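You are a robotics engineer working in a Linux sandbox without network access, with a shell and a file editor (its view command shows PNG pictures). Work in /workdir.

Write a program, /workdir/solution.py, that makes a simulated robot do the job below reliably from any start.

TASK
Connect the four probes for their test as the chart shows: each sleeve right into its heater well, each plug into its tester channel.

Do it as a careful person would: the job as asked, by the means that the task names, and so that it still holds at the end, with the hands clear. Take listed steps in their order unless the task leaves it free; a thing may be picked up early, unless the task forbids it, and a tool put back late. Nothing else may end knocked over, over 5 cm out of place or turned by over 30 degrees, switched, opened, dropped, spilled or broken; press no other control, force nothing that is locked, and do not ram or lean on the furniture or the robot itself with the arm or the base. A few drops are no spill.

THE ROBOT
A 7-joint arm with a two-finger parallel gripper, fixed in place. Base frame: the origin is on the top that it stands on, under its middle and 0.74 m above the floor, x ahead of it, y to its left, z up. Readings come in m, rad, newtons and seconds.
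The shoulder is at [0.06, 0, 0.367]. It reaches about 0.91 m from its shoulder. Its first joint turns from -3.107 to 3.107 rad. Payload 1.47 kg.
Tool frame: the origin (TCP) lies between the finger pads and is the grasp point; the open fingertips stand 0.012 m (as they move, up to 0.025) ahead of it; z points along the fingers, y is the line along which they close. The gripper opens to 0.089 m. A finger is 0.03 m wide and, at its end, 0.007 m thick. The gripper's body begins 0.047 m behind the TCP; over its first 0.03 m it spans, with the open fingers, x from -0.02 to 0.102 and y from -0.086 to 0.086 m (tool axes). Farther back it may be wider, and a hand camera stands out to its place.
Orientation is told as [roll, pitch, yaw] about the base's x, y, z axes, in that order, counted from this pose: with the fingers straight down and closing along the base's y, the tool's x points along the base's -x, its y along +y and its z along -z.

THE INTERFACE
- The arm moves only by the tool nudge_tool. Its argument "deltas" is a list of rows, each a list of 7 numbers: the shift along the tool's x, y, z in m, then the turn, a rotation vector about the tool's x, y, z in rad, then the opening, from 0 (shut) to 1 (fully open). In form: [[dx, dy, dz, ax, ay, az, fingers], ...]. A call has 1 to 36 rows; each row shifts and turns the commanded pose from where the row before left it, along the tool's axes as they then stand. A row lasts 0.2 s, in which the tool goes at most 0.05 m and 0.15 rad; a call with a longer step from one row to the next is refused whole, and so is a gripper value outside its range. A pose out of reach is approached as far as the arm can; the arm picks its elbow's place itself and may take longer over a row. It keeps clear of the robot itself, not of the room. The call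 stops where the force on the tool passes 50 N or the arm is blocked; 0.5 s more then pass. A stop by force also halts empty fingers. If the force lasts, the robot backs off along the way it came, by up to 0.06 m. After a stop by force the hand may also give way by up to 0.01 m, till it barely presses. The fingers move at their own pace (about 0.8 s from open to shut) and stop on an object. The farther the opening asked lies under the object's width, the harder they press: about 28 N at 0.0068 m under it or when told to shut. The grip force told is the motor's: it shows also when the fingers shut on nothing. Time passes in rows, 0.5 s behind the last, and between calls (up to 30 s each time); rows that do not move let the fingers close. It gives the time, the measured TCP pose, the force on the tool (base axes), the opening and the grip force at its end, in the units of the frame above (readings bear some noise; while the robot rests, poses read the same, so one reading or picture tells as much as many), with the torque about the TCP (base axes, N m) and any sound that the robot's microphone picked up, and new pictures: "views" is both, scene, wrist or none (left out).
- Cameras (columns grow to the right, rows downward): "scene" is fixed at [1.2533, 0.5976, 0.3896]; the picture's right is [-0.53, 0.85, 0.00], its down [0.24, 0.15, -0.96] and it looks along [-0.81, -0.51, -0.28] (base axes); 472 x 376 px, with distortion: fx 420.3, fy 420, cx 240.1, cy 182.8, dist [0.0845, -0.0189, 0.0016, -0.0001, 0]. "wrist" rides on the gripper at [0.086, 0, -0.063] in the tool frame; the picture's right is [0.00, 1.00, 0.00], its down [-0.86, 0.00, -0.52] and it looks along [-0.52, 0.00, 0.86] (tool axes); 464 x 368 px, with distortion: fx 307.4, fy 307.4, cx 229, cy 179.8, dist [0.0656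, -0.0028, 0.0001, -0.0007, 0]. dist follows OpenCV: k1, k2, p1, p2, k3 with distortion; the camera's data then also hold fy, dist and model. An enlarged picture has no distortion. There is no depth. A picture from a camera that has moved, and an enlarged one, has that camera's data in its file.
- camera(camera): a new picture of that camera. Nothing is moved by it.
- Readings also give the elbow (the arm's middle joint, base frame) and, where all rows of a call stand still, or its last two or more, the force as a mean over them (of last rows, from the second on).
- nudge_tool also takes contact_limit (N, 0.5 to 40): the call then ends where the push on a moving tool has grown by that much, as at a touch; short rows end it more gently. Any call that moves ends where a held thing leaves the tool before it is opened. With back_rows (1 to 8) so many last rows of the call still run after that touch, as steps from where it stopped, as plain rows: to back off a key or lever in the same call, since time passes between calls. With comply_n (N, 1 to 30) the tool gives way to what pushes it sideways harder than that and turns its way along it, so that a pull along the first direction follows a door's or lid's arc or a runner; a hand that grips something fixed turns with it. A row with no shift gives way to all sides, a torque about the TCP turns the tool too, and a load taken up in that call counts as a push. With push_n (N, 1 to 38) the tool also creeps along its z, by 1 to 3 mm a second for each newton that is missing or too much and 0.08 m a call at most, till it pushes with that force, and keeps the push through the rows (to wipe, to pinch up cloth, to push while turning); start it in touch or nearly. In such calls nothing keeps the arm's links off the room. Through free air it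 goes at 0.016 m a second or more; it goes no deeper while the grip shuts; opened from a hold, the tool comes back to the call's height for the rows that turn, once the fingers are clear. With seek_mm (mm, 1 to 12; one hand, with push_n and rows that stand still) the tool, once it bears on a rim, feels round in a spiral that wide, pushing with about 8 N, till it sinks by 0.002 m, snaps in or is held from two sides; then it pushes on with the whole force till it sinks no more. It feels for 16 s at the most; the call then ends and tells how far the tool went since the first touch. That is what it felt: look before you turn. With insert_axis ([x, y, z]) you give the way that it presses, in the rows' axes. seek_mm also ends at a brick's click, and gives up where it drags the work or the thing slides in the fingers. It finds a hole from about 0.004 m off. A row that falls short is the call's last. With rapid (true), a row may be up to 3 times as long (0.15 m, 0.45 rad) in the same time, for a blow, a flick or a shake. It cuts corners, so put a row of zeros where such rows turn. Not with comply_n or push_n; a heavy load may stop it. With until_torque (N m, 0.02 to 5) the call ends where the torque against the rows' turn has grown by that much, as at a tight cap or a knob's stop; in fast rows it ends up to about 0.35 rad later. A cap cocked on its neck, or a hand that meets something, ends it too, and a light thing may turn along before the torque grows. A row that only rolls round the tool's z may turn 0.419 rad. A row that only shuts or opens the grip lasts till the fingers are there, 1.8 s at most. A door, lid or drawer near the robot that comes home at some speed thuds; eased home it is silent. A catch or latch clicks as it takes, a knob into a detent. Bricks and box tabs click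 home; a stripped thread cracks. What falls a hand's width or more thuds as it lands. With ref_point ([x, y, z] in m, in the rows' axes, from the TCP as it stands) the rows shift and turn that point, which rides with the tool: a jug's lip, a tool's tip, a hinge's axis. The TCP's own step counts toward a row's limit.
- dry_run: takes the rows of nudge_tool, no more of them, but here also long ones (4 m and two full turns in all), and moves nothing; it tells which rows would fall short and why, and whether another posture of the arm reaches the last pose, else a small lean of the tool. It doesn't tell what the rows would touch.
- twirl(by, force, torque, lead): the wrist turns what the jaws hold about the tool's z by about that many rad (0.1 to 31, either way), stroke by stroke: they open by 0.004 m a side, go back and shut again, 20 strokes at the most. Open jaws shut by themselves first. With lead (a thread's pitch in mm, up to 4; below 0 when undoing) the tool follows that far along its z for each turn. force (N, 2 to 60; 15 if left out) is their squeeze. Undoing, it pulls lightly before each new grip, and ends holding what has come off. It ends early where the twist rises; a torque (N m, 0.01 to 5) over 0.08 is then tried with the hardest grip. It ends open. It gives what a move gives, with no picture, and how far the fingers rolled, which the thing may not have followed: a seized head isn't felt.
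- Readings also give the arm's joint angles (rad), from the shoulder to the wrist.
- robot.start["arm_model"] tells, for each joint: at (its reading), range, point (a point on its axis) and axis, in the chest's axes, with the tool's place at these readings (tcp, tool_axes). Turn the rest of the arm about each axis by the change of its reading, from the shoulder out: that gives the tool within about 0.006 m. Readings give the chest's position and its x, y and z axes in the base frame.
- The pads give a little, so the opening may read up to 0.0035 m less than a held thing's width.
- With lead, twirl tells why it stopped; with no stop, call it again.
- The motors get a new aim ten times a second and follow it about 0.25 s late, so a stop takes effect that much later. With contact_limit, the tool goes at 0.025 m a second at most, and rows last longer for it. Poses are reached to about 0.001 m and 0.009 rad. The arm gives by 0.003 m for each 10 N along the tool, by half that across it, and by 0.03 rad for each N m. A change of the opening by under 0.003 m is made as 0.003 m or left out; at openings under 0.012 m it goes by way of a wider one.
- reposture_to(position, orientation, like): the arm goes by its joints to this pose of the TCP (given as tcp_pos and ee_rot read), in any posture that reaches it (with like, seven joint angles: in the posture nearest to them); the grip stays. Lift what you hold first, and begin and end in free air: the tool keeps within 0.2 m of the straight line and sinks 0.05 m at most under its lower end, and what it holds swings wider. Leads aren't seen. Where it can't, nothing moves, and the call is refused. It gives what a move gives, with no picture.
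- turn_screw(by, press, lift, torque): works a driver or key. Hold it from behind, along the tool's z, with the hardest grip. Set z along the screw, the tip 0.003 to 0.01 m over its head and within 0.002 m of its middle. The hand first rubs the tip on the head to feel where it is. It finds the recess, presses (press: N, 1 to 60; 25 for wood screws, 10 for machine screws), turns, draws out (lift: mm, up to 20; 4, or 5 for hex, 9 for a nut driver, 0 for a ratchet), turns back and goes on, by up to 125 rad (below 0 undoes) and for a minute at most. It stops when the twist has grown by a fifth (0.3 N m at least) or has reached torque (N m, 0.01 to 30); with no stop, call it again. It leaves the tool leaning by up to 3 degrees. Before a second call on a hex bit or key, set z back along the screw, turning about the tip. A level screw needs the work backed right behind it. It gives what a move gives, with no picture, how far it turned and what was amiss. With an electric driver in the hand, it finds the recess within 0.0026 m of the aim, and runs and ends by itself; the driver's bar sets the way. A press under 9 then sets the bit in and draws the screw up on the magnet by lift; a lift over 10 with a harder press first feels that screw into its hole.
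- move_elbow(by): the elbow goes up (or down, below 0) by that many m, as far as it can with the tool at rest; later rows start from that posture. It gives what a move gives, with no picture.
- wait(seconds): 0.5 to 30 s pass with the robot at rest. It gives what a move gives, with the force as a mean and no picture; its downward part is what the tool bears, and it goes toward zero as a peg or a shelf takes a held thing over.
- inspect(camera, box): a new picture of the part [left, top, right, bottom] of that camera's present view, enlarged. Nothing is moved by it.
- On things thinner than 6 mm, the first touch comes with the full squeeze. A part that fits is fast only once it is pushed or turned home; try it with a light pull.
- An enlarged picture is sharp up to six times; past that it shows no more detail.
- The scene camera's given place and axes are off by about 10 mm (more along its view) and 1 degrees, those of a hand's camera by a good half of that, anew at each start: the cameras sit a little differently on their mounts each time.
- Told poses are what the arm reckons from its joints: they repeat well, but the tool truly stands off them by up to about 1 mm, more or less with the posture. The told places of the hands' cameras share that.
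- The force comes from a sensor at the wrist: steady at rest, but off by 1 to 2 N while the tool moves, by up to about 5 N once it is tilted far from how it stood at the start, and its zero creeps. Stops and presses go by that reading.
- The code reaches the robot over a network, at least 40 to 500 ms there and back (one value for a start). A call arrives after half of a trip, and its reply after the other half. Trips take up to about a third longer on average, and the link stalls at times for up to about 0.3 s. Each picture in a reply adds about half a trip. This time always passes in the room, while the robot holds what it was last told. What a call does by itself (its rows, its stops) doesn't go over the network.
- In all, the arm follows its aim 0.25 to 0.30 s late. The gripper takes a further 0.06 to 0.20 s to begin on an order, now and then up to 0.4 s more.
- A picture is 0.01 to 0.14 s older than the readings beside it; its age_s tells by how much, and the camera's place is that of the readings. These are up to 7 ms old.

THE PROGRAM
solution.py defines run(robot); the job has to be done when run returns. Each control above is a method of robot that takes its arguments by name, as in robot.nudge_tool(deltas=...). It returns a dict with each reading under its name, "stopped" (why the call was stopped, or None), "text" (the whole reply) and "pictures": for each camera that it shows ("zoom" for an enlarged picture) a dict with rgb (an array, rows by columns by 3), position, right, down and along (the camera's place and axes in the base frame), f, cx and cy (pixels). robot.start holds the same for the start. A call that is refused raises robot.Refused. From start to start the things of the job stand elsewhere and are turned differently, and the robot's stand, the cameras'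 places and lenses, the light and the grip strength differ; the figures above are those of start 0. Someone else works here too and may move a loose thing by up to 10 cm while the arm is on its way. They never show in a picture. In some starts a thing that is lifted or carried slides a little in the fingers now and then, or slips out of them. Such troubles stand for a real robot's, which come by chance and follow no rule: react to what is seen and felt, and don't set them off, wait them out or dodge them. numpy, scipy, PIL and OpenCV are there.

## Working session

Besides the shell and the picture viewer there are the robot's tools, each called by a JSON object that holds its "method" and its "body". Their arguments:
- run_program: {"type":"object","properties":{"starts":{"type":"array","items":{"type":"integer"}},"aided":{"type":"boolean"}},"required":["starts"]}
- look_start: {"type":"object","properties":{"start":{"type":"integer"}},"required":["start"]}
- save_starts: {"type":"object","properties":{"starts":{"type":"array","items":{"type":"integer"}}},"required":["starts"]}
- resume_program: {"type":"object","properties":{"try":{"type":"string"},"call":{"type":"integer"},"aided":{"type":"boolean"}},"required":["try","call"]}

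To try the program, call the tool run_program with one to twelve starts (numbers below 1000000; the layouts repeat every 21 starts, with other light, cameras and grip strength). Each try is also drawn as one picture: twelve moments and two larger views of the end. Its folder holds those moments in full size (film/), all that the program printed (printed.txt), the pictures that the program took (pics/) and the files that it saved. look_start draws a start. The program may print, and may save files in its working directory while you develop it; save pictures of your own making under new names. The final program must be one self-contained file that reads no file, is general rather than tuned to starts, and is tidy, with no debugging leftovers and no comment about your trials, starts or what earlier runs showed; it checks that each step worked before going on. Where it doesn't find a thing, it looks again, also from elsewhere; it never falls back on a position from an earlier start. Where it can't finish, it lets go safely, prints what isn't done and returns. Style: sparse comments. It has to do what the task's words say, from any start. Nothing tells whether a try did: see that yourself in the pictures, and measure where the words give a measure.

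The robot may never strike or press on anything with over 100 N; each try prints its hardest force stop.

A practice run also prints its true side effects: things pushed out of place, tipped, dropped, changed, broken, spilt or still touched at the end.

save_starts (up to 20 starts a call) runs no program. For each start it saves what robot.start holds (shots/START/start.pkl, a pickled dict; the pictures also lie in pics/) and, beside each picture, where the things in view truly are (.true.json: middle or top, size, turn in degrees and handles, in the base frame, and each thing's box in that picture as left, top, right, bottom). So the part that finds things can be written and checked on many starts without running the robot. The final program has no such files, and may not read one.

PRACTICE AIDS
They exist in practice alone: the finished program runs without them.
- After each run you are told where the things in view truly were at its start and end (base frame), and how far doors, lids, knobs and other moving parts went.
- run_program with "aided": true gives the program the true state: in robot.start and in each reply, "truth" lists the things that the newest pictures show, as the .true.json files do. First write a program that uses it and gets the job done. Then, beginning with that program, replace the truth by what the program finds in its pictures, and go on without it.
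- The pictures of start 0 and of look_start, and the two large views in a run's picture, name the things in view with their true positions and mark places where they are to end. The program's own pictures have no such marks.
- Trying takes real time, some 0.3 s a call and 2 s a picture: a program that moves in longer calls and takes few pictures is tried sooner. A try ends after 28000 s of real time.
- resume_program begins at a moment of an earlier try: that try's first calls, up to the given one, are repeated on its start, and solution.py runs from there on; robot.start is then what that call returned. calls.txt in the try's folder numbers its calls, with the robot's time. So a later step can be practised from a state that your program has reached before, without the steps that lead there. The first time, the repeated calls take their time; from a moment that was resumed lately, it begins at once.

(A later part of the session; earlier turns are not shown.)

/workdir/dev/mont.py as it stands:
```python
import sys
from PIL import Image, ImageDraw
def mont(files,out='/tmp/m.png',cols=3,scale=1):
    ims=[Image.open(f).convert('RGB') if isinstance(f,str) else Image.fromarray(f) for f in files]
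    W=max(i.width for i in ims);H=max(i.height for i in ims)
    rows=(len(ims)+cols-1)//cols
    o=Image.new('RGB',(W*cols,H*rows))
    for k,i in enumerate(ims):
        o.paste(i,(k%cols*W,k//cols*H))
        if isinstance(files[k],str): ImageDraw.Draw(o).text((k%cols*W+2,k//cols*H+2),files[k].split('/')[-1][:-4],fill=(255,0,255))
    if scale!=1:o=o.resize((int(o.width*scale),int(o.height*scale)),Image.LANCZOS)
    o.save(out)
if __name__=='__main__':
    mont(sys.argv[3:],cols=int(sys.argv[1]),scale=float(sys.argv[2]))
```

```bash
cd /workdir; cat dev/p5_job.py
```

```text
Grip = namedtuple("Grip", "pos rot opening point heading behind")


def hand_points(opening):
    """Points that fill the fingers, the gripper and its camera, in the tool's axes."""
    half = opening / 2
    blocks = ((-FINGER_HALF, FINGER_HALF, half + FINGER_THICK, 0.005, FINGERTIP), (-0.016, 0.016, half + 0.018, -0.02, 0.005),
              (-0.02, 0.02, half + 0.036, -0.035, -0.02), (-0.02, 0.02, half + 0.046, -0.08, -0.035),
              (0.02, 0.11, 0.045, -0.1, -0.045), (-0.04, 0.04, 0.055, -0.2, -0.08))
    return np.vstack([np.stack(np.meshgrid(np.linspace(x0, x1, 4), np.linspace(-y, y, 5), np.linspace(z0, z1, 6)), -1)
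                      .reshape(-1, 3) for x0, x1, y, z0, z1 in blocks])


def gap_to(points, low, high):
    return np.linalg.norm(points - np.clip(points, low, high), axis=1).min()


def grip_pose(point, rot, opening, floor):
    """Tool position that has the point between the fingers, their lowest corner no lower than floor."""
    lowest = (point[2] + FINGERTIP * rot[2, 2] - FINGER_HALF * abs(rot[2, 0])
              - (opening / 2 + FINGER_THICK) * abs(rot[2, 1]))
    return point - rot[:, 2] * max(0.0185, (lowest - floor) / rot[2, 2])


def flat(points, origin, heading):
    """Distances along a heading and across it."""
    return np.abs((points - origin) @ np.array([level(heading), level(heading + np.pi / 2)]).T).T


class Station:
    """The arm, its camera and the fixed things: finds the boxes and reads the chart."""

    def __init__(self, robot):
        self.arm = Arm(robot)
        self.eye = Eye(robot, self.arm)
        self.boxes, self.wiring, self.placed, self.bench = {}, {}, set(), None

    def look_at(self, target, heading, lean, distance, row=0.0, points=None, margin=10):
        """A picture of the target from that side, or None where the arm cannot go there."""
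        rot = attitude(heading, lean)
        pos = self.eye.tool_for(rot, target, distance, row)
        return self.eye.look(points, margin) if self.arm.fly(pos, rot) else None

    def find_boxes(self):
        self.arm.move([self.arm.pos[0], max(self.arm.pos[1], 0.1), 0.4], opening=FULL_GAP)
        for heading, y, x in itertools.product(deg([-90, -60, -120]), (0.27, 0.37, 0.17), (0.55, 0.4, 0.66)):
            if self.arm.fly(np.array([x, y, 0.27]), attitude(heading, deg(25))):
                self.boxes.update({kind: box for kind, (box, _) in find_boxes(self.eye.look()).items()})
            if len(self.boxes) == 2:
                return
        raise Setback("the heater and the tester were not both found")

    def calibrate(self):
        """Looks at both rows of holes from several sides; gives the labels over them."""
        sightings, labels = [], {}
        sides = ((0, 25, 0.26), (-35, 10, 0.24), (0, -8, 0.3), (35, 10, 0.24), (0, 10, 0.17),
                 (15, 35, 0.22), (-15, 0, 0.2), (-20, 30, 0.3), (20, 15, 0.3))
        for kind, box in self.boxes.items():
            for aside, lean, distance in sides:
                if sum(k == kind for _, k, _ in sightings) >= 5 and labels[kind] is not None:
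                    break
                face = box.corners((-0.08, 0, HOLE_Z - 0.01), (0.08, 0, HOLE_Z + 0.045))
                view = self.look_at(box.middle, box.heading + deg(aside), deg(lean), distance, 0.0, face, 6)
                found = view and find_boxes(view).get(kind)
                if found:
                    sightings.append((view, kind, found[1]))
                    if labels.get(kind) is None:
                        labels[kind] = read_labels(view, found[0])
        if any(labels.get(kind) is None for kind in KINDS) or len(sightings) < 6:
            raise Setback("the holes and their labels could not be made out")
        miss = calibrate(self.boxes, sightings, self.eye.mount)
        say("rms", miss, len(sightings), self.eye.mount, [(b.middle, round(wrap(b.heading), 4)) for b in self.boxes.values()]) #D
        if miss > 0.001:
            raise Setback("the views of the holes do not agree")
        self.bench = Box((self.boxes["sleeve"].middle + self.boxes["plug"].middle) / 2, self.boxes["sleeve"].heading)
        return labels

    def read_chart(self, labels):
        """Reads the chart from one side after another until two readings agree."""
        bench, readings = self.bench, []
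        across, up = np.meshgrid(np.arange(-0.42, 0.42, 0.001), np.arange(0.2, -0.2, -0.001))
        sheet = bench.at(0, -0.2, 0.17) + across[..., None] * bench.right + up[..., None] * (0.87 * UP + 0.5 * bench.inward)
        for right, (lean, distance) in itertools.product((0, 0.1, -0.1, 0.2, -0.2), ((30, 0.5), (18, 0.46), (35, 0.56))):
            view = self.look_at(bench.at(right, -0.18, 0.17), bench.heading, deg(lean), distance, deg(-3))
            wiring = view and read_chart(view.sample(sheet), labels)
            say("chart", wiring and list(wiring.values())) #D
            if wiring and wiring in readings:
                self.wiring = wiring
                return
            readings.append(wiring)
        raise Setback("the chart could not be read")

    def home(self, key):
        """An end as it sits when it is right in its hole."""
        box = self.boxes[key[1]]
        return End(*key, box.holes[self.wiring[key]], turn(box.heading * UP))

    def sight(self, view):
        solids = [box.corners((-0.1, -0.11, 0), (0.1, 0.004, 0.118)) for box in self.boxes.values()]
        solids += [Box(self.home(key).front, self.bench.heading).corners((-0.009, 0, 0.036), (0.009, 0.036, 0.054))
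                   for key in self.placed]
        return Sight(view, self.bench, solids)

    def clearance(self, pos, rot, opening):
        """How near the hand would come to the boxes, the chart, the robot's stand and the ends in their holes."""
        points = pos + hand_points(opening) @ rot.T
        gaps = [gap_to(box.local(points), (-0.096, -0.11, 0), (0.096, 0, 0.115)) for box in self.boxes.values()]
        gaps += [gap_to(self.bench.local(points), (-0.4, -0.4, 0), (0.4, -0.09, 0.37)),
                 gap_to(points, (-0.1, -0.1, 0), (0.142, 0.215, 0.1)), gap_to(points, (-0.02, -0.08, 0), (0.135, 0.08, 0.45))]
        gaps += [gap_to(Box(self.home(key).front, self.bench.heading).local(points), (-0.007, 0, 0), (0.007, 0.045, 0.052))
                 for key in self.placed]
        return min(gaps)

    def allows(self, pos, rot, opening):
        """The joint angles for a pose that is clear and in reach, else None."""
        clear = min(self.clearance(pos + rise * UP, rot, opening) for rise in (0, 0.03)) > 0.005
        return self.arm.chain.solve(pos, rot) if clear else None


class Job(Station):
    """Takes the ends to their holes, and shifts those that cannot be taken where they lie."""

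    def __init__(self, robot):
        super().__init__(robot)
        self.setbacks, self.last, self.sights, self.loose = Counter(), None, [], {}
        self.random = np.random.default_rng(0)

    def survey(self):
        """Looks over the table in front of the boxes and notes the loose ends."""
        self.sights, self.loose = [], {}
        shift = self.random.uniform(-1, 1, 2) * min(0.06, 0.02 * sum(self.setbacks.values()))
        for x in (0.33, 0.66):
            middle = self.bench.at(0, 0.17 + shift[1], 0)
            view = self.look_at(np.array([x + shift[0], middle[1], 0]), self.bench.heading, deg(-20), 0.44, deg(-9))
            if view:
                tag(f"survey") #D
                self.sights.append(self.sight(view))
        for end, sight in sorted(((e, s) for s in self.sights for e in s.ends), key=lambda pair: -pair[0].match):
            key = end.colour, end.kind
            if key not in self.placed and key not in self.loose:
                self.loose[key] = end, sight
        say("loose", [(k[0][0] + k[1][0], e.front[:2].round(3).tolist(), round(np.degrees(e.heading)), round(e.match, 2)) for k, (e, _) in self.loose.items()]) #D

    def look_down(self, point):
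        """A sight of the table round a point, from as nearly straight above as the arm reaches."""
        patch = at_height(point, 0) + np.array([[0.085, 0.085, 0], [-0.085, -0.085, 0]])
        for inward, aside in itertools.product((0, 0.05, 0.1, 0.17, -0.06), (0, -60, -90)):
            rot = attitude(self.bench.heading + deg(aside), deg(-20))
            above = at_height(point, 0) - inward * level(self.arm.chain.bearing(point))
            pos = self.eye.tool_for(rot, above, 0.29, deg(-11))
            if self.clearance(pos, rot, FULL_GAP) > 0.02 and self.arm.fly(pos, rot, FULL_GAP):
                view = self.eye.look(patch, 0)
                tag("down") #D
                return self.sight(view)
        raise Setback("no view from above")

    def handle_grips(self, end, sight):
        """Yields (cost, grip, whether the end can go to its hole in that grip), cheapest first."""
        others = np.vstack([spots for colour, spots in sight.spots.items() if colour != end.colour])
        own = sight.spots[end.colour]
        leads = np.vstack([others, own[flat(own, end.front, end.heading)[1] > 0.012]])
        along, across = flat(others, end.middle, end.heading)
        over = others[(along < 0.014) & (across < 0.004)]
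        bodies = [e.at(np.linspace(-HANDLE_LENGTH, METAL_LENGTH[e.kind], 20)) for e in sight.ends
                  if np.linalg.norm(e.middle - end.middle) > 0.008]
        bodies = np.vstack(bodies + [np.zeros((0, 3))])
        options = []
        for skew, flip, roll, back, slack in itertools.product(
                deg([0, -10, 10, -20, 20]), (0, 1), deg([0, -10, 10, -20, 20]), (GRIP_BACK, 0.031, 0.003), (0.014, 0.007)):
            heading, point = end.heading + skew + np.pi * flip, end.at(-back)
            opening = 2 * HANDLE_HALF + slack + HANDLE_LENGTH * abs(np.sin(skew)) + 0.01 * abs(roll)
            aside = point + level(heading + np.pi / 2) * np.tan(roll) * point[2]

            def meets(points, margin):
                along, across = flat(points, aside, heading)
                return ((along < FINGER_HALF + margin) & (across < opening / 2 + FINGER_THICK + margin)).any()

            if meets(over, 0.002) or meets(bodies, HANDLE_HALF):
                continue
            floor = 0.0048 if meets(leads, 0.001) else 0.0012
            rot = attitude(heading, 0 if flip else LEAN + np.clip(end.pitch, 0, 0.3), roll)
            pos = grip_pose(point, rot, opening, floor)
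            depth = FINGERTIP - np.linalg.norm(pos - point)
            if depth > -0.0015:
                fit = not flip and back == GRIP_BACK and depth > 0.0015
                cost = abs(skew) + abs(roll) + (0.014 - slack) * 10 + (floor > 0.002) * 0.3 + (not fit) * 1.5
                options.append((cost, Grip(pos, rot, opening, point, heading - np.pi * flip, back), fit))
        for cost, grip, fit in sorted(options, key=lambda option: option[0]):
            joints = self.allows(grip.pos, grip.rot, grip.opening)
            if joints is not None:
                facing = wrap(self.arm.chain.bearing(grip.pos) - np.pi - self.bench.heading)
                yield cost, grip, fit and abs(joints[6] - facing) < deg(165)

    def lead_grip(self, key, sight, end=None, near=None):
        """A grip on a free stretch of the lead, as near to that end of it as can be, or None."""
        points = sight.leads[key[0]]
        if near is not None:
            points = points[np.linalg.norm((points - near)[:, :2], axis=1) < 0.04]
        if len(points) < 10:
            return None
        other = self.partner(key)
        if end:
            behind = np.linalg.norm(points - end.front, axis=1)
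        else:
            behind = LEAD_LENGTH + 0.07 - np.linalg.norm(points - (other.front if other else points[0]), axis=1)
        others = np.vstack([spots for colour, spots in sight.spots.items() if colour != key[0]])
        rank = np.abs(behind - 0.06) + self.random.uniform(0, 0.02 * self.setbacks[key] + 1e-4, len(points))
        for i in np.argsort(rank)[::2]:
            stretch = sight.leads[key[0]][np.linalg.norm(sight.leads[key[0]] - points[i], axis=1) < 0.014]
            point = stretch.mean(0)
            way = np.linalg.svd(stretch - point, full_matrices=False)[2][0]
            way *= np.sign(way @ (end.front - point if end else point - (other.front if other else points[0]))) or 1
            heading = np.arctan2(way[1], way[0])
            along, across = flat(sight.spots[key[0]], point, heading)
            crowd = np.vstack([others, sight.spots[key[0]][across > 0.0065]])
            along, across = flat(crowd, point, heading)
            if len(stretch) < 15 or ((along < FINGER_HALF + 0.002) & (across < 0.0185)).any():
                continue
            for flip in (0, 1):
                rot = attitude(heading + np.pi * flip)
                pos = at_height(point, FINGERTIP - 0.001)
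                joints = self.allows(pos, rot, 0.02)
                if joints is not None and abs(joints[6]) < 2.4:
                    return Grip(pos, rot, 0.02, point, heading, behind[i])
        return None

    def partner(self, key):
        """The other end of the same probe, if it is known."""
        other = key[0], KINDS[1 - KINDS.index(key[1])]
        return self.home(other) if other in self.placed else self.loose.get(other, [None])[0]

    def landing(self, key, grip):
        """A tool pose that lays the gripped probe down with its end free, in reach and turned the right way."""
        busy = [s.spots[colour] for s in self.sights for colour in COLOURS if colour != key[0]]
        busy += [e.at(np.linspace(0, METAL_LENGTH[e.kind], 5)) for k, (e, _) in self.loose.items() if k[0] != key[0]]
        busy = cKDTree(np.vstack(busy + [[[9, 9, 9]]])[:, :2])
        other, chain = self.partner(key), self.arm.chain
        tied = other is not None and (other.colour, other.kind) in self.placed
        right, out, spin = (v.ravel() for v in np.meshgrid(
            np.arange(-0.4, 0.4, 0.015), np.arange(0.09, 0.25, 0.015), deg(np.arange(-90, 91, 15))))
        fronts = at_height(self.bench.middle, 0) + np.outer(right, self.bench.right) - np.outer(out, self.bench.inward)
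        ways = np.array([level(grip.heading + s) for s in spin])
        points = fronts - ways * grip.behind
        line = fronts[:, None] + ways[:, None] * np.linspace(-0.05, 0.02, 8)[:, None]
        room = busy.query(line[..., :2])[0].min(1)
        travel = np.linalg.norm((points - grip.point)[:, :2], axis=1)
        sideways = np.abs(np.cross(ways, points - grip.point)[:, 2])
        cost = (travel + 0.06 * np.abs(spin) + 8 * np.maximum(0.03 + 0.05 * grip.behind - room, 0)
                + 4 * grip.behind * (sideways + grip.behind * np.abs(spin)))
        cost += self.random.uniform(0, 0.05 * self.setbacks[key] + 1e-4, len(cost))
        reach = np.linalg.norm(fronts[:, :2] - chain.points[0, :2], axis=1)
        good = (reach < 0.69) & (fronts[:, 0] > 0.22) & (travel + 0.05 * np.abs(spin) > 0.03)
        good &= np.abs(self.bench.local(points)[:, 1] - 0.17) < 0.1
< truncated lines 255-282 >
...ed and arm.stopped[:30], arm.force) #D
        if np.linalg.norm(arm.pos - grip.pos) > 0.0055:
            raise Setback("something is in the fingers' way")
        arm.move(opening=0, rest=3)
        say("  gap", arm.gap, arm.force) #D
        if not least < arm.gap < most:
            raise Setback("the fingers did not close on it")

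    def carry(self, pos, rot, **options):
        """Moves what is held, and sees that it still is."""
        gap = self.arm.gap
        there = self.arm.sweep(pos, rot, **{"step": 0.025, **options})
        if self.arm.gap < 0.6 * gap:
            say("  LOST", gap, self.arm.gap, self.arm.stopped) #D
            raise Setback("it slipped out of the fingers")
        return there

    def outward(self, pos):
        """The place at carrying height over pos, or as much farther from the boxes as the hand needs to turn."""
        return at_height(pos, CARRY) - self.bench.inward * max(0.0, 0.1 - self.bench.local(pos)[1])

    def lift(self):
        self.carry(at_height(self.arm.aim, CARRY), self.arm.aim_rot, step=0.015)
        self.carry(self.outward(self.arm.aim), self.arm.aim_rot)

    def let_go(self):
        """Sets down what is held, opens and rises."""
        arm = self.arm
        if arm.opening == 0 and arm.gap > 0.0015 and arm.pos[2] > 0.04:
            arm.move(self.outward(arm.aim), step=0.02)
            arm.move(at_height(arm.aim, 0.06), step=0.02)
            arm.move(at_height(arm.aim, 0.03), contact_limit=4, step=0.004)
        arm.move(opening=max(arm.opening, arm.gap + 0.009, 0.016) if arm.opening == 0 else None, rest=2)
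        arm.move(at_height(arm.aim, max(arm.aim[2], CRUISE)), step=0.02)

    def shift(self, key, grip, width):
        """Lays a probe's end somewhere better."""
        pos, rot = self.landing(key, grip)
        self.hover(grip)
        self.close(grip, *width)
        self.lift()
        self.carry(at_height(pos, CARRY), rot)
        self.carry(pos + 0.03 * UP, rot, step=0.02)
        self.carry(pos + 0.002 * UP, rot, contact_limit=4, step=0.004)
        self.eye.look(); tag("laid") #D
        self.arm.move(opening=0.022, rest=2)

    def look_in_hand(self, held):
        return self.eye.look(held.at(np.array([-0.045, METAL_LENGTH[held.kind] + 0.04])), 3)

    def take(self, end, sight, grip):
        """Grips an end by its handle; gives it as it is held, with the picture that shows it so."""
        self.hover(grip)
        view = self.eye.look(end.at(np.array([-0.05, 0.05])) + [[0, 0, -0.006], [0, 0, 0.04]], 12)
        ray = (sight.view.pos - end.middle) / (sight.view.pos - end.middle)[2]
        fronts = end.front + np.outer(np.arange(-0.002, 0.045, 0.001), ray)
        score = cover(view, end.colour, fronts, np.array([end.frame] * len(fronts)))
        front = fronts[score > score.max() - 0.05].mean(0)
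        end = fit_end([sight.view, view], End(end.colour, end.kind, front, end.frame), (0.003, 0.003, 0.003, 0, 0.1, 0.05))
        tag("near", end); say("  near", end.front, np.degrees([end.heading, end.pitch]), end.match, score.max()) #D
        lying = end.middle[2] < HANDLE_HALF + 0.0015 and abs(end.pitch) < 0.05
        if lying:
            end = End(end.colour, end.kind, view.on_plane(view.project(end.front), HANDLE_HALF * UP), turn(end.heading * UP))
        end = fit_end([view], end, (0.001, 0.001, 0, 0, 0, 0.02))
        if end.match < 0.35:
            raise Setback("it is no longer where it was")
        grip = next((g for _, g, fit in self.handle_grips(end, sight) if fit), None)
        if grip is None:
            raise Setback("it cannot be taken as it lies")
        self.close(grip, 0.0115, 0.015)
        heading = heading_of(self.arm.rot)
        frame = turn(heading * UP) @ turn([0, -end.pitch, 0])
        middle = end.middle - self.arm.rot[:, 1] * ((end.middle - self.arm.pos) @ self.arm.rot[:, 1])
        held = End(end.colour, end.kind, middle + frame[:, 0] * HANDLE_LENGTH / 2, frame)
        view = self.look_in_hand(held)
        prior = held #D
        held = fit_end([view], held, (0.002, 0.0015, 0 if lying else 0.001, 0, 0 if lying else 0.06, 0), True)
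        tag("grip", held); say("  grip", lying, (held.tip - prior.tip) @ prior.frame * 1000, np.degrees(held.pitch), held.match) #D
        if held.match < 0.2:
            raise Setback("the fingers hold something else")
        return held, view

    def poise(self, key, axis, tip):
        """Tool axes that point the held end straight at its hole; axis and tip are in the tool's axes."""
        home = self.home(key)
        lean = np.arctan2(axis[2], -axis[0])
        for roll in deg([0, 8, -8, 16, -16]):
            rot = attitude(home.heading, lean, roll)
            if all(self.arm.chain.solve(home.tip - rot @ tip + away, rot) is not None
                   for away in ([0.015, 0, 0], CARRY * UP / 2 - 0.08 * home.frame[:, 0])):
                if self.clearance(home.tip - rot @ tip, rot, 0.014) < 0.0008:
                    raise Setback("it sits too deep in the fingers")
                return rot
        raise Setback("its hole is out of reach")

    def present(self, key, held, view):
        """Brings a held end before its hole and sees how it sits; gives its tip in the tool's axes, and the hole."""
        arm, home = self.arm, self.home(key)
        axis, tip = arm.rot.T @ held.frame[:, 0], arm.rot.T @ (held.tip - arm.pos)
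        self.lift()
        for attempt in range(4):
            rot = self.poise(key, axis, tip)
            pos = home.at(-0.016) - 0.004 * UP - rot @ tip
            if attempt == 0:
                self.carry(self.outward(pos), rot)
                self.carry(at_height(pos, CARRY), rot)
            if not self.carry(pos, rot, contact_limit=8, step=0.005, rest=1):
                raise Setback("the way to the hole is barred")
            before = view
            view = self.eye.look(np.vstack([held.carried(before.pose, self.eye.foresee(arm.pos, arm.rot).pose).at(-0.045),
                                            home.front + 0.012 * UP]), 3)
            expected = held.carried(before.pose, view.pose)
            held = fit_end([view], expected, (0.001, 0.0003, 0.002, 0, 0.05, 0), True)
            if held.match < 0.3:
                guesses = [expected.nudged(np.array([0, 0, z, 0, tilt, 0])) for z in (0, -0.005) for tilt in (-0.2, 0, 0.2)]
                held = max((fit_end([view], e, (0.002, 0.0003, 0.003, 0, 0.1, 0), True) for e in guesses), key=lambda e: e.match)
            tag("poise", held); say("  poise", (held.tip - expected.tip) @ expected.frame * 1000, np.degrees([held.pitch - expected.pitch, held.pitch]), held.match, arm.gap) #D
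            axis, tip = arm.rot.T @ held.frame[:, 0], arm.rot.T @ (held.tip - arm.pos)
            if held.match < 0.25 or abs(held.pitch) > 0.4 or (held.middle - arm.pos) @ arm.rot[:, 2] > FINGERTIP + 0.0005:
                raise Setback("it has slid too far in the fingers")
            if abs(held.pitch) < 0.05 and np.linalg.norm(held.tip - expected.tip) < 0.003:
                return self.poise(key, axis, tip), tip, hole_seen(view, home)
        raise Setback("it keeps sliding in the fingers")

    def push_home(self, tip, hole, inward):
        """Pushes a held end that has entered its hole until it snaps in; tells whether it is in."""
        arm, snaps = self.arm, self.arm.snaps
        for limit in (22, 28, 32):
            missing = (hole - arm.pos - arm.rot @ tip) @ inward
            arm.move(arm.aim + inward * (missing + 0.004), step=0.0015, contact_limit=limit)
            say("  push", limit, (hole - arm.pos - arm.rot @ tip) * 1000, arm.force, arm.snaps - snaps, bool(arm.stopped), arm.gap) #D
            if arm.snaps > snaps:
                return True
        return (hole - arm.pos - arm.rot @ tip) @ inward < 0.002

    def insert(self, key, rot, tip, hole):
        arm, inward, length = self.arm, self.home(key).frame[:, 0], METAL_LENGTH[key[1]]

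        def depth():
            return (arm.pos + arm.rot @ tip - hole) @ inward

        snaps = arm.snaps
        for attempt, (right, up) in enumerate(((0, 0), (0, 0), (0, -1.5), (0, 1.5), (1.5, 0), (-1.5, 0))):
            start = hole - 0.003 * inward + (right * self.bench.right + up * UP) / 1000 - rot @ tip
            self.carry(start, rot, step=0.005, contact_limit=15, rest=1)
            if attempt == 0:
                self.carry(arm.aim + (start - arm.pos), rot, rest=1)
                self.carry(arm.aim + 0.0095 * inward, rot, step=0.001, contact_limit=5)
            else:
                self.carry(arm.aim, rot, push_n=12, seek_mm=4, insert_axis=(rot.T @ inward).tolist(), rest=2)
            say("  enter", attempt, (arm.pos + arm.rot @ tip - hole) @ np.array([self.bench.right, UP, inward]).T * 1000, arm.force, turn_of(arm.rot @ rot.T), arm.stopped and arm.stopped[17:70]) #D
            if depth() > 0.005 and (arm.snaps > snaps or self.push_home(tip, hole + length * inward, inward)):
                return
            self.eye.look(np.array([arm.pos + arm.rot @ tip - 0.08 * inward, hole + 0.012 * UP]), 3); tag("jam") #D
            deep = depth() > 0.008
            self.carry(arm.aim - inward * (depth() + 0.003), arm.aim_rot, step=0.003, contact_limit=30)
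            if deep:
                break
        raise Setback("it would not go into its hole")

    def release(self, key):
        arm = self.arm
        arm.move(opening=0.021, rest=2)
        self.placed.add(key)
        arm.move(arm.aim - 0.004 * self.home(key).frame[:, 0])
        arm.move(at_height(arm.aim, CRUISE), step=0.02)

    def standoff(self, key, view):
        """How far an end stands out of its hole, or None if it is not in it."""
        home = self.home(key)
        guesses = [home.nudged(np.array([-out, 0, 0, 0, 0, 0])) for out in np.arange(0, METAL_LENGTH[key[1]], 0.005)]
        end = max((fit_end([view], e, (0.003, 0.001, 0.0005, 0, 0.02, 0.02)) for e in guesses), key=lambda e: e.match)
        tag("seat", end); say("  seat", key, (end.front - home.front) @ home.frame * 1000, end.match) #D
        return (home.front - end.front) @ home.frame[:, 0] if end.match > 0.3 else None

    def check(self):
        """Looks at the ends in their holes; tells whether all of them are right in."""
        good = True
        for kind, box in self.boxes.items():
            for key in sorted(k for k in self.placed if k[1] == kind):
                pass
        return good

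    def advance(self, key):
        """Connects an end, or else lays it so that it can be connected."""
        end, sight = self.loose.get(key, (None, None))
        if end and np.linalg.norm(end.middle[:2] - self.arm.chain.points[0, :2]) < 0.75:
            sight = self.look_down(end.middle)
            near = [e for e in sight.ends if e.colour == key[0] and np.linalg.norm(e.middle - end.middle) < 0.06]
            if not near and not self.setbacks[key]:
                raise Setback("it is no longer where it was")
            end = near[0] if near else end
            if end.kind != key[1] and (key[0], end.kind) not in self.placed:
                key = key[0], end.kind
            end.kind = key[1]
            _, grip, fit = next(self.handle_grips(end, sight), (None, None, False)) if near else (None, None, False)
            say("  above", key, end.front, np.degrees(end.heading), end.match, grip and (grip.pos[2], grip.opening, grip.behind, np.degrees(wrap(grip.heading - end.heading)), grip.rot[2, 1].round(2)), fit) #D
            if fit and self.setbacks[key] % 3 != 2:
                held, view = self.take(end, sight, grip)
                self.insert(key, *self.present(key, held, view))
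                return self.release(key)
            if grip and self.setbacks[key] % 6 != 5:
                return self.shift(key, grip, (0.007, 0.019))
        grips = [self.lead_grip(key, s, end) for s in self.sights]
        grip = min((g for g in grips if g), key=lambda g: g.behind, default=None)
        grip = grip and self.lead_grip(key, self.look_down(grip.point), end, grip.point)
        if grip is None:
            raise Setback("no free stretch of its lead is in reach")
        say("  lead", grip.point, np.degrees(grip.heading), grip.behind) #D
        self.shift(key, grip, (0.0015, 0.0075))

    def urgency(self, key):
        """Lower for the ends to take first: of a probe already begun, sleeves, those near the boxes and lying free."""
        begun = any(k[0] == key[0] for k in self.placed)
        cost = 0.25 * self.setbacks[key] - 1.0 * begun - 0.4 * (key == self.last) + 0.7 * (key[1] == "plug" and not begun)
        if key not in self.loose:
            return cost + 0.6
        ends = [end for k, (end, _) in self.loose.items() if k[0] == key[0]]
        ready = next(self.handle_grips(*self.loose[key]), (0, None, False))[2]
        return cost + min(self.bench.local(end.middle)[1] for end in ends) + 0.06 * (not ready)

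    def work(self):
        self.find_boxes()
        self.read_chart(self.calibrate())
        for _ in range(40):
            open_ends = [key for key in self.wiring if key not in self.placed]
            if not open_ends:
                if self.check():
                    return
                continue
            self.survey()
            key = min(open_ends, key=self.urgency)
            say(f"== {self.arm.reply['time']:.0f}s", key, dict(self.setbacks)) #D
            try:
                self.advance(key)
                self.setbacks[key] += key == self.last and key not in self.placed
            except Setback as setback:
                say("  SETBACK", setback) #D
                self.setbacks[key] += 1
            self.last = key
            self.let_go()
        raise Setback("too many steps went wrong")


def hole_seen(view, home):
    """The middle of a hole as the picture shows it, looked for close to where it is expected."""
    radius = 0.0043 if home.kind == "sleeve" else 0.0023
    angles = np.linspace(0, 2 * np.pi, 24, endpoint=False)
    ring = np.outer(np.cos(angles), home.frame[:, 1]) + np.outer(np.sin(angles), UP)
    offsets = np.array([y * home.frame[:, 1] + z * UP for y, z in itertools.product(np.arange(-0.002, 0.0021, 0.0001), repeat=2)])
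    grey = cv2.GaussianBlur(np.log(view.rgb.mean(2, dtype=np.float32) + 10), (0, 0), 1)
    inner, outer = (view.sample(home.front + offsets[:, None] + ring * (radius + side), grey) for side in (-0.0003, 0.0003))
    contrast = np.clip(outer - inner, -0.3, 0.3).mean(1)
    say("  hole", offsets[contrast.argmax()] * 1000, contrast.max()) #D
    return home.front + offsets[contrast.argmax()] * (contrast.max() > 0.12)


def run(robot):
    job = Job(robot)
    try:
        job.work()
        print("All four probes are connected as the chart shows.")
    except Setback as setback:
        job.let_go()
        missing = [" ".join(key) for key in itertools.product(COLOURS, KINDS) if key not in job.placed]
        print(f"Not done, as {setback}. Not connected: {', '.join(missing) or 'unsure'}.")
```

```bash
cd /workdir; sed -n 250,290p dev/p5_job.py; cat dev/p2_boxes.py; cat dev/dbg2.py dev/show.py dev/load.py
```

```text
                + 4 * grip.behind * (sideways + grip.behind * np.abs(spin)))
        cost += self.random.uniform(0, 0.05 * self.setbacks[key] + 1e-4, len(cost))
        reach = np.linalg.norm(fronts[:, :2] - chain.points[0, :2], axis=1)
        good = (reach < 0.69) & (fronts[:, 0] > 0.22) & (travel + 0.05 * np.abs(spin) > 0.03)
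        good &= np.abs(self.bench.local(points)[:, 1] - 0.17) < 0.1
        if tied:
            span = points - other.at(-0.09)
            good &= np.linalg.norm(span[:, :2], axis=1) < LEAD_LENGTH - 0.06 - grip.behind
            cost += 0.15 * (1 - (ways * span).sum(1) / np.linalg.norm(span[:, :2], axis=1))
        start = chain.solve(grip.pos, grip.rot)
        for i in np.flatnonzero(good)[np.argsort(cost[good])][:600]:
            twist = turn(spin[i] * UP)
            pos, rot = at_height(points[i], grip.point[2]) + twist @ (grip.pos - grip.point), twist @ grip.rot
            again = at_height(fronts[i] - ways[i] * GRIP_BACK, 0.028)
            last = wrap(chain.bearing(again) - np.pi - grip.heading - spin[i])
            if not -2.85 < last < 1.0 or self.allows(again, attitude(grip.heading + spin[i], LEAN), 0.04) is None:
                continue
            joints = self.allows(pos, rot, 0.025)
            if joints is not None and abs(joints[6] - start[6] + spin[i]) < 1.5:
                say("  landing", fronts[i], np.degrees([grip.heading + spin[i], spin[i]]), "room", room[i], "behind", grip.behind) #D
                return pos, rot
        raise Setback("no free place to lay it down")

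    def hover(self, grip):
        if not self.arm.fly(grip.pos + 0.06 * UP, grip.rot, grip.opening):
            raise Setback("the arm did not get there")

    def close(self, grip, least, most):
        """Comes down on a grip and shuts the fingers on something of about the right width."""
        arm = self.arm
        arm.move(grip.pos + 0.025 * UP, grip.rot, grip.opening, contact_limit=8, step=0.005)
        arm.move(grip.pos, contact_limit=4, step=0.002)
        say("  down", (arm.pos - grip.pos) * 1000, arm.stopped and arm.stopped[:30], arm.force) #D
        if np.linalg.norm(arm.pos - grip.pos) > 0.0055:
            raise Setback("something is in the fingers' way")
        arm.move(opening=0, rest=3)
        say("  gap", arm.gap, arm.force) #D
        if not least < arm.gap < most:
            raise Setback("the fingers did not close on it")

    def carry(self, pos, rot, **options):

class Box:
    """The heater or the tester: the middle of its row of holes and the heading into them."""

    def __init__(self, middle, heading):
        self.middle, self.heading = np.array(middle, float), heading

    @property
    def inward(self):
        return level(self.heading)

    @property
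    def right(self):
        return level(self.heading - np.pi / 2)

    @property
    def holes(self):
        return self.middle + np.outer(np.arange(4) - 1.5, self.right) * HOLE_PITCH

    def at(self, right, out, z):
        return at_height(self.middle + right * self.right - out * self.inward, z)

    def local(self, points):
        """Points as (to the right of the middle, out from the face, height)."""
        return (points - at_height(self.middle, 0)) @ np.array([self.right, -self.inward, UP]).T

    def corners(self, low, high):
        return np.array([self.at(*corner) for corner in itertools.product(*zip(low, high))])


def dark_spots(view, diameter):
    """Middles of round dark spots up to about that many pixels across."""
    grey = cv2.GaussianBlur(view.rgb.astype(np.float32).mean(2), (0, 0), 0.7)
    size = int(diameter * 1.5) // 2 * 2 + 5
    ground = cv2.morphologyEx(grey, cv2.MORPH_CLOSE, cv2.getStructuringElement(cv2.MORPH_ELLIPSE, (size, size)))
    depth = 1 - grey / np.maximum(ground, 12)
    count, labels, stats, _ = cv2.connectedComponentsWithStats((depth > 0.25).astype(np.uint8))
    spots = []
    for i in range(1, count):
        x, y, w, h, area = stats[i]
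        if area < 3 or max(w, h) > size or area < 0.5 * w * h or max(w, h) > 3 * min(w, h):
            continue
        if x < 2 or y < 2 or x + w > view.width - 2 or y + h > view.height - 2:
            continue
        window = np.s_[y - 1:y + h + 1, x - 1:x + w + 1]
        peak = depth[window][labels[window] == i].max()
        weight = np.clip(depth[window] / peak - 0.3, 0, 0.4)
        row, col = ndimage.center_of_mass(weight)
        spots.append((x - 1 + col, y - 1 + row))
    return np.array(spots).reshape(-1, 2)


def find_boxes(view):
    """Rows of four holes in a picture: {kind of probe end: (box, pixels of its holes)}."""
    middle = view.on_plane([view.width / 2, view.height / 2], HOLE_Z * UP)
    pixels = dark_spots(view, 0.011 * abs(view.scale(middle)))
    pixels = pixels[view.rays(pixels)[:, 2] < -0.15]
    found, best = {}, {}
    if len(pixels) < 4:
        return found
    points = view.on_plane(pixels, HOLE_Z * UP)
    tree = cKDTree(points)
    for i, j in tree.query_pairs(3 * HOLE_PITCH * 1.09):
        if np.linalg.norm(points[j] - points[i]) < 3 * HOLE_PITCH * 0.91:
            continue
        if np.cross(points[j] - points[i], points[i] - view.pos)[2] < 0:
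            i, j = j, i
        miss, row = tree.query(np.linspace(points[i], points[j], 4))
        if miss.max() > 0.0015:
            continue
        along = points[j] - points[i]
        box = Box(points[row].mean(0), np.arctan2(along[1], along[0]) + np.pi / 2)
        between = box.middle + np.outer([-1, 0, 1], box.right) * HOLE_PITCH
        strip = view.sample(np.vstack([between + dz * UP for dz in (-0.006, 0, 0.006)])).astype(float)
        body = np.median(view.sample(between - 0.024 * UP), 0) + 4.0
        grey, holes = strip.mean(1), lookup(view.rgb, pixels[row]).mean(1)
        tint = (body[2] / body[0]) / ((np.median(strip[:, 2]) + 4) / (np.median(strip[:, 0]) + 4))
        flaw = np.ptp(grey) / grey.mean()
        if flaw > 0.5 or holes.max() > 0.8 * np.median(grey) or (tint < 1.6 and body.mean() < 1.1 * grey.mean()):
            continue
        kind = "sleeve" if tint > 1.6 else "plug"
        if flaw + miss.max() * 300 < best.get(kind, np.inf):
            found[kind], best[kind] = (box, pixels[row]), flaw + miss.max() * 300
    return found


def calibrate(boxes, sightings, mount):
    """Fits both boxes and the camera's mount to sightings (view, kind, pixels); gives the rms miss in m."""
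    kinds = list(boxes)

    def misses(values):
        mount[:] = values[:6]
        for i, kind in enumerate(kinds):
            x, y, boxes[kind].heading = values[7 + 3 * i:10 + 3 * i]
            boxes[kind].middle = np.array([x, y, values[6]])
        return np.concatenate([((view.project(boxes[kind].holes) - pixels) / view.scale(boxes[kind].middle)).ravel()
                               for view, kind, pixels in sightings])

    def residuals(values):
        return np.r_[misses(values) / 0.0005, values[:3] / 0.015, values[3:6] / 0.008, (values[6] - HOLE_Z) / 0.0003]

    first = np.r_[mount, HOLE_Z, np.ravel([[*boxes[k].middle[:2], boxes[k].heading] for k in kinds])]
    fit = least_squares(residuals, first, loss="soft_l1", x_scale=0.01)
    return np.sqrt(np.mean(misses(fit.x) ** 2))


import pickle, sys, time
np.set_printoptions(precision=3, suppress=True, linewidth=250, legacy="1.25")
LOG = open("log.txt", "w"); PICS = []
def say(*a):
    print(*a, file=LOG, flush=True)
_look = Eye.look
def look(self, points=None, margin=10):
    v = _look(self, points, margin); arm = self.arm
    if not PICS or PICS[-1]["id"] != id(v) or PICS[-1]["P"]["rgb"] is not v.rgb:
        PICS.append(dict(id=id(v), P=dict(rgb=v.rgb, position=v.told_pos, right=v.told_axes[0], down=v.told_axes[1], along=v.told_axes[2], f=v.focal[0], fy=v.focal[1], cx=v.middle[0], cy=v.middle[1], dist=v.dist), p=arm.pos, R=arm.rot, q=arm.joints, gap=arm.gap, mount=v.mount.copy(), t=arm.reply["time"]))
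    return v
Eye.look = look
def tag(name, end=None):
    PICS[-1]["tag"] = name
    if end is not None: PICS[-1].setdefault("ends", []).append((end.colour, end.kind, end.front, end.frame))
    say(f"  [{len(PICS)-1} {name}]", end="") if False else print(f"  [{len(PICS)-1}]", end="", file=LOG)
_init = Job.__init__; JOB = []
def init(self, robot):
    _init(self, robot); JOB.append(self)
Job.__init__ = init
_run = run
def run(robot):
    try: _run(robot)
    finally:
        j = JOB[0]; PICS[0]["boxes"] = {k: (b.middle, b.heading) for k, b in j.boxes.items()}
        pickle.dump(PICS, open("log.pkl", "wb")); say("END", j.arm.reply["time"], len(PICS), dict(j.setbacks))
import sys
args=sys.argv[1:]
exec(open('/workdir/dev/load.py').read())
L=pickle.load(open(args[0]+'/log.pkl','rb'))
if len(args)==1:
    print([(i,l.get('tag')) for i,l in enumerate(L)]); sys.exit()
ims=[]
sel=eval(args[1])
if isinstance(sel,str): sel=[i for i,l in enumerate(L) if l.get('tag') in sel.split(',')]
for i in sel:
    v=View(L[i]['P'],L[i]['mount']); im=(np.clip((v.rgb/255.)**0.75,0,1)*255).astype(np.uint8)
    for e in L[i].get('ends',[]):
        e=End(*e); p,n,k=silhouette(v,e)
        for q in v.project(e.front+p@e.frame.T): cv2.circle(im,(int(q[0]*16),int(q[1]*16)),14,(0,255,255),-1,cv2.LINE_AA,4)
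    cv2.putText(im,f"{i} {L[i].get('tag')}",(3,16),0,0.55,(255,0,255),1); ims.append(im)
mont(ims,cols=int(args[2]),scale=float(args[3]))
import pickle,sys,glob,json
sys.path.insert(0,'/workdir/dev')
from mont import mont
for f in sorted(glob.glob('/workdir/dev/p[0-9]_*.py')): exec(compile(open(f).read(),f,'exec'))
np.set_printoptions(precision=4,suppress=True,linewidth=200)
```

```bash
cd /workdir; cat dev/p4_probes.py
```

```text
class End:
    """One end of a probe: the middle of its handle's front face, and axes whose x runs along the metal."""

    def __init__(self, colour, kind, front, frame):
        self.colour, self.kind, self.front, self.frame = colour, kind, front, frame
        self.match = 0.0

    @property
    def heading(self):
        return np.arctan2(self.frame[1, 0], self.frame[0, 0])

    @property
    def pitch(self):
        return np.arcsin(self.frame[2, 0])

    @property
    def middle(self):
        return self.at(-HANDLE_LENGTH / 2)

    @property
    def tip(self):
        return self.at(METAL_LENGTH[self.kind])

    def at(self, along):
        return self.front + np.multiply.outer(along, self.frame[:, 0])

    def nudged(self, change):
        """Shifted along its own axes by change[:3] and turned about its handle's middle by change[3:]."""
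        frame = self.frame @ turn(change[3:])
        front = self.middle + self.frame @ change[:3] + frame[:, 0] * HANDLE_LENGTH / 2
        return End(self.colour, self.kind, front, frame)

    def carried(self, before, after):
        """As it stands when what holds it has gone from one (position, axes) to another."""
        spin = after[1] @ before[1].T
        return End(self.colour, self.kind, after[0] + spin @ (self.front - before[0]), spin @ self.frame)


def probe_parts(kind):
    """Points that span the handle, its strain relief and the metal, each a convex body."""
    def rings(*sections):
        angles = np.linspace(0, 2 * np.pi, 24, endpoint=False)
        return np.array([[x, r * np.cos(a), r * np.sin(a)] for x, r in sections for a in angles])

    half = np.array([HANDLE_LENGTH / 2, HANDLE_HALF, HANDLE_HALF])
    corners = [(half - CHAMFER * (1 - face)) * sign for face in np.eye(3) for sign in itertools.product((-1, 1), repeat=3)]
    length, radius = METAL_LENGTH[kind], METAL_RADIUS[kind]
    return (np.array(corners) - [HANDLE_LENGTH / 2, 0, 0],
            rings((-HANDLE_LENGTH, 0.0039), (-HANDLE_LENGTH - RELIEF, 0.0027)),
            rings((0, radius), (length - 0.0007, radius), (length, radius - 0.0007)))


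PARTS = {kind: probe_parts(kind) for kind in KINDS}


def silhouette(view, end):
    """Points on an end's outline in its own axes, their outward normals in the picture, and their parts."""
    hulls, points, normals, parts = [], [], [], []
    for part in PARTS[end.kind]:
        pixels = view.project(end.front + part @ end.frame.T).astype(np.float32)
        order = cv2.convexHull(pixels, returnPoints=False)[:, 0]
        hulls.append((part[np.r_[order, order[0]]], pixels[np.r_[order, order[0]]]))
    spacing = 0.001 * view.scale(end.front)
    for i, (corners, pixels) in enumerate(hulls):
        way = np.r_[0, np.cumsum(np.linalg.norm(np.diff(pixels, axis=0), axis=1))]
        stops = np.linspace(0, way[-1], max(8, int(way[-1] / spacing)), endpoint=False)
        both = np.array([np.interp(stops, way, column) for column in np.hstack([corners, pixels]).T]).T
        tangent = np.roll(both[:, 3:], -1, 0) - np.roll(both[:, 3:], 1, 0)
        cover = hulls[0 if i else 1][1]
        for point, (dx, dy) in zip(both, tangent):
            free = cv2.pointPolygonTest(cover, tuple(point[3:]), True) < -0.5 * spacing
            if free and (i != 1 or point[0] > 0.0005 - HANDLE_LENGTH - RELIEF) and view.inside(point[3:], 1):
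                points.append(point[:3])
                normals.append(unit(np.array([dy, -dx])))
                parts.append(i)
    return np.reshape(points, (-1, 3)), np.reshape(normals, (-1, 2)), np.array(parts)


def edge_profiles(view, end, reach, blur, held):
    """For each outline point: the edges along its normal, how a nudge moves it there, its weight, whether it is coloured."""
    points, normals, parts = silhouette(view, end)
    if held:
        free = (parts != 0) | (np.abs(normals[:, 0]) < 0.85)
        points, normals, parts = points[free], normals[free], parts[free]
    if len(points) == 0:
        return np.zeros((0, 2 * STOPS + 1)), np.zeros((0, 6)), np.zeros(0), np.zeros(0, bool)
    scale, pixels = view.scale(end.front), view.project(end.front + points @ end.frame.T)
    step = reach * scale / STOPS
    rgb = lookup(view.rgb, pixels[:, None] + np.arange(-STOPS, STOPS + 1)[:, None] * step * normals[:, None])
    width = max(0.6, 0.00014 * scale) / step
    edge = np.linalg.norm(ndimage.gaussian_filter1d(np.log(rgb + 14.0), width, axis=1, order=1), axis=2) * width
    edge /= ndimage.maximum_filter1d(edge, int(3 * width) * 2 + 1, axis=1) + 0.04
    tint = ndimage.gaussian_filter1d(np.clip(tints(rgb)[..., COLOURS.index(end.colour)], 0, 2), width, axis=1)
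    inner, outer = (ndimage.shift(tint, (0, side * int(2 * width + 1)), order=0, mode="nearest") for side in (1, -1))
    edge *= np.where(parts[:, None] < 2, np.clip(inner, 0, 1) * np.clip(0.35 + inner - outer, 0, 1),
                     np.clip(1.5 - inner, 0, 1))
    if blur:
        edge = ndimage.gaussian_filter1d(edge, blur * scale / step, axis=1) * np.hypot(1, blur * scale / step / width)
    moved = [end.nudged(change) for change in np.eye(6) * 1e-4]
    motion = np.array([((view.project(e.front + points @ e.frame.T) - pixels) * normals).sum(1) for e in moved]).T
    lengthwise = unit(view.project(end.tip) - view.project(end.front))
    return edge, motion / 1e-4 / step, 1 + 2 * np.abs(normals @ lengthwise), parts < 2


def fit_end(views, end, spread, held=False):
    """Fits an end to the edges in the views; spread is how far off it may be, in the terms of End.nudged."""
    random, spread, total = np.random.default_rng(0), np.array(spread, float), np.zeros(6)
    for share, reach, blur in ((1.0, 0.008, 0.0006), (0.4, 0.004, 0.0002), (0.15, 0.003, 0.0)):
        found = [edge_profiles(view, end, reach, blur, held) for view in views]
        edge, motion, weight, coloured = (np.concatenate(column) for column in zip(*found))
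        if coloured.sum() < 10:
            return end.nudged(np.zeros(6))

        def strength(changes):
            stops = np.clip(np.rint(changes @ motion.T).astype(int) + STOPS, 0, 2 * STOPS)
            return edge[np.arange(len(edge)), stops]

        mean, scatter = np.zeros(6), np.diag(spread * share) ** 2
        for _ in range(10):
            changes = random.multivariate_normal(mean, scatter, 500)
            cost = 0.012 * np.log1p(((total + changes) / (spread + 1e-9)) ** 2).sum(1)
            best = changes[np.argsort(cost - strength(changes) @ weight / weight.sum())[:40]]
            mean, scatter = best.mean(0), 1.5 * np.cov(best.T) + np.diag(spread * 0.01) ** 2
        end, total = end.nudged(mean), total + mean
    end.match = strength(mean)[coloured].mean()
    return end


def cover(view, colour, fronts, frames):
    """How well the patch of that colour agrees with a handle at each of the places."""
    inside = [[x, y, 0] for x in np.arange(-0.027, 0, 0.006) for y in (-0.004, 0.004)]
    inside += [[x, 0, 0] for x in (-0.033, -0.036, -0.039, -0.042)]
    outside = [[x, y, 0] for x in (-0.034, -0.02, -0.006) for y in (-0.013, 0.013)] + [[0.009, 0, 0.003]] * 3
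    points = fronts[:, None] + np.einsum("nij,kj->nki", frames, np.array(inside + outside))
    shown = view.sample(points, np.clip(tints(view.rgb, 1.2)[..., COLOURS.index(colour)] - 0.5, 0, 1))
    return shown[:, :len(inside)].mean(1) - 0.7 * shown[:, len(inside):].mean(1)


def kind_of(view, end):
    """A sleeve's metal goes on, whiter and brighter than the table, where a plug's pin has ended."""
    x, y = np.meshgrid(np.arange(0.018, 0.0301, 0.001), np.array([-9, -7, -2, -1, 0, 1, 2, 7, 9]) / 1000)
    rgb = view.sample(end.at(x) + y[..., None] * end.frame[:, 1])
    plain, shade = tints(rgb, 0.1).max(2) < 0.6, np.log(rgb + 10.0)
    core, flank = shade[plain & (np.abs(y) < 0.003)], shade[plain & (np.abs(y) > 0.003)]
    if min(len(core), len(flank)) < 5:
        return "plug"
    red, _, blue = np.median(core, 0) - np.median(flank, 0)
    gleam = np.percentile(core.mean(1), 85) - np.median(flank.mean(1))
    return "sleeve" if (blue - red) / 0.15 + min(gleam, 0.2) / 0.3 > 0.85 else "plug"


def end_at(view, colour, middle):
    """The end whose handle lies about there."""
    places = list(itertools.product(deg(np.arange(0, 360, 10)), np.arange(0.009, 0.0211, 0.003)))
    frames = np.array([turn(heading * UP) for heading, _ in places])
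    fronts = np.array([middle + level(heading) * ahead for heading, ahead in places])
    score = cover(view, colour, fronts, frames)
    opposite = frames[:, :, 0] @ frames[score.argmax(), :, 0] < 0
    ends = [fit_end([view], End(colour, "plug", fronts[i], frames[i]), LYING)
            for i in (score.argmax(), np.where(opposite, score, -9).argmax())]
    end = max(ends, key=lambda e: e.match + cover(view, colour, e.front[None], e.frame[None])[0])
    return end if kind_of(view, end) == "plug" else fit_end([view], End(colour, "sleeve", end.front, end.frame), LYING)


class Sight:
    """The loose ends that a picture shows, and by colour the points of the table that probes cover."""

    def __init__(self, view, bench, solids):
        self.view, self.ends, self.spots, self.leads = view, [], {}, {}
        ground = view.on_plane(np.dstack(np.meshgrid(range(view.width), range(view.height))), HANDLE_HALF * UP)
        local, scale = bench.local(ground), view.scale(ground)
        shown = ((np.abs(local[..., 0]) < 0.6) & (np.abs(local[..., 1] - 0.1) < 0.27) & (scale > 0)).astype(np.uint8)
        for corners in solids:
            if (view.scale(corners) > 0).all():
                cv2.fillConvexPoly(shown, cv2.convexHull(view.project(corners).astype(np.int32)), 0)
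        masks = (tints(view.rgb) > 1) & (shown[..., None] > 0)
        size = int(0.003 * np.median(scale)) * 2 + 3
        disc = cv2.getStructuringElement(cv2.MORPH_ELLIPSE, (size, size))
        for colour, mask in zip(COLOURS, np.moveaxis(masks, -1, 0)):
            bridged = cv2.morphologyEx(mask.astype(np.uint8), cv2.MORPH_CLOSE, disc) & (
                cv2.dilate((masks.any(2) & ~mask).astype(np.uint8), np.ones((5, 5))) | mask)
            half = cv2.distanceTransform(bridged, cv2.DIST_L2, 5) / np.abs(scale)
            self.spots[colour] = thinned(ground[mask])
            self.leads[colour] = thinned(ground[mask & (ndimage.maximum_filter(half, 2 * size) < 0.004)])
            labels, count = ndimage.label(half > 0.0045)
            for patch in (labels == i + 1 for i in range(count)):
                points = ground[patch]
                if 1e-5 < (scale[patch] ** -2).sum() < 7e-4 and np.ptp(points, axis=0).max() < 0.06:
                    self.ends.append(end_at(view, colour, points.mean(0)))
        self.ends = sorted((end for end in self.ends if end.match > 0.33
                            and view.inside(view.project(end.at(np.array([-0.036, 0.028]))), 1).all()),
                           key=lambda end: -end.match)


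def thinned(points):
    return points[np.unique(np.rint(points[:, :2] / 0.0015), axis=0, return_index=True)[1]]
```

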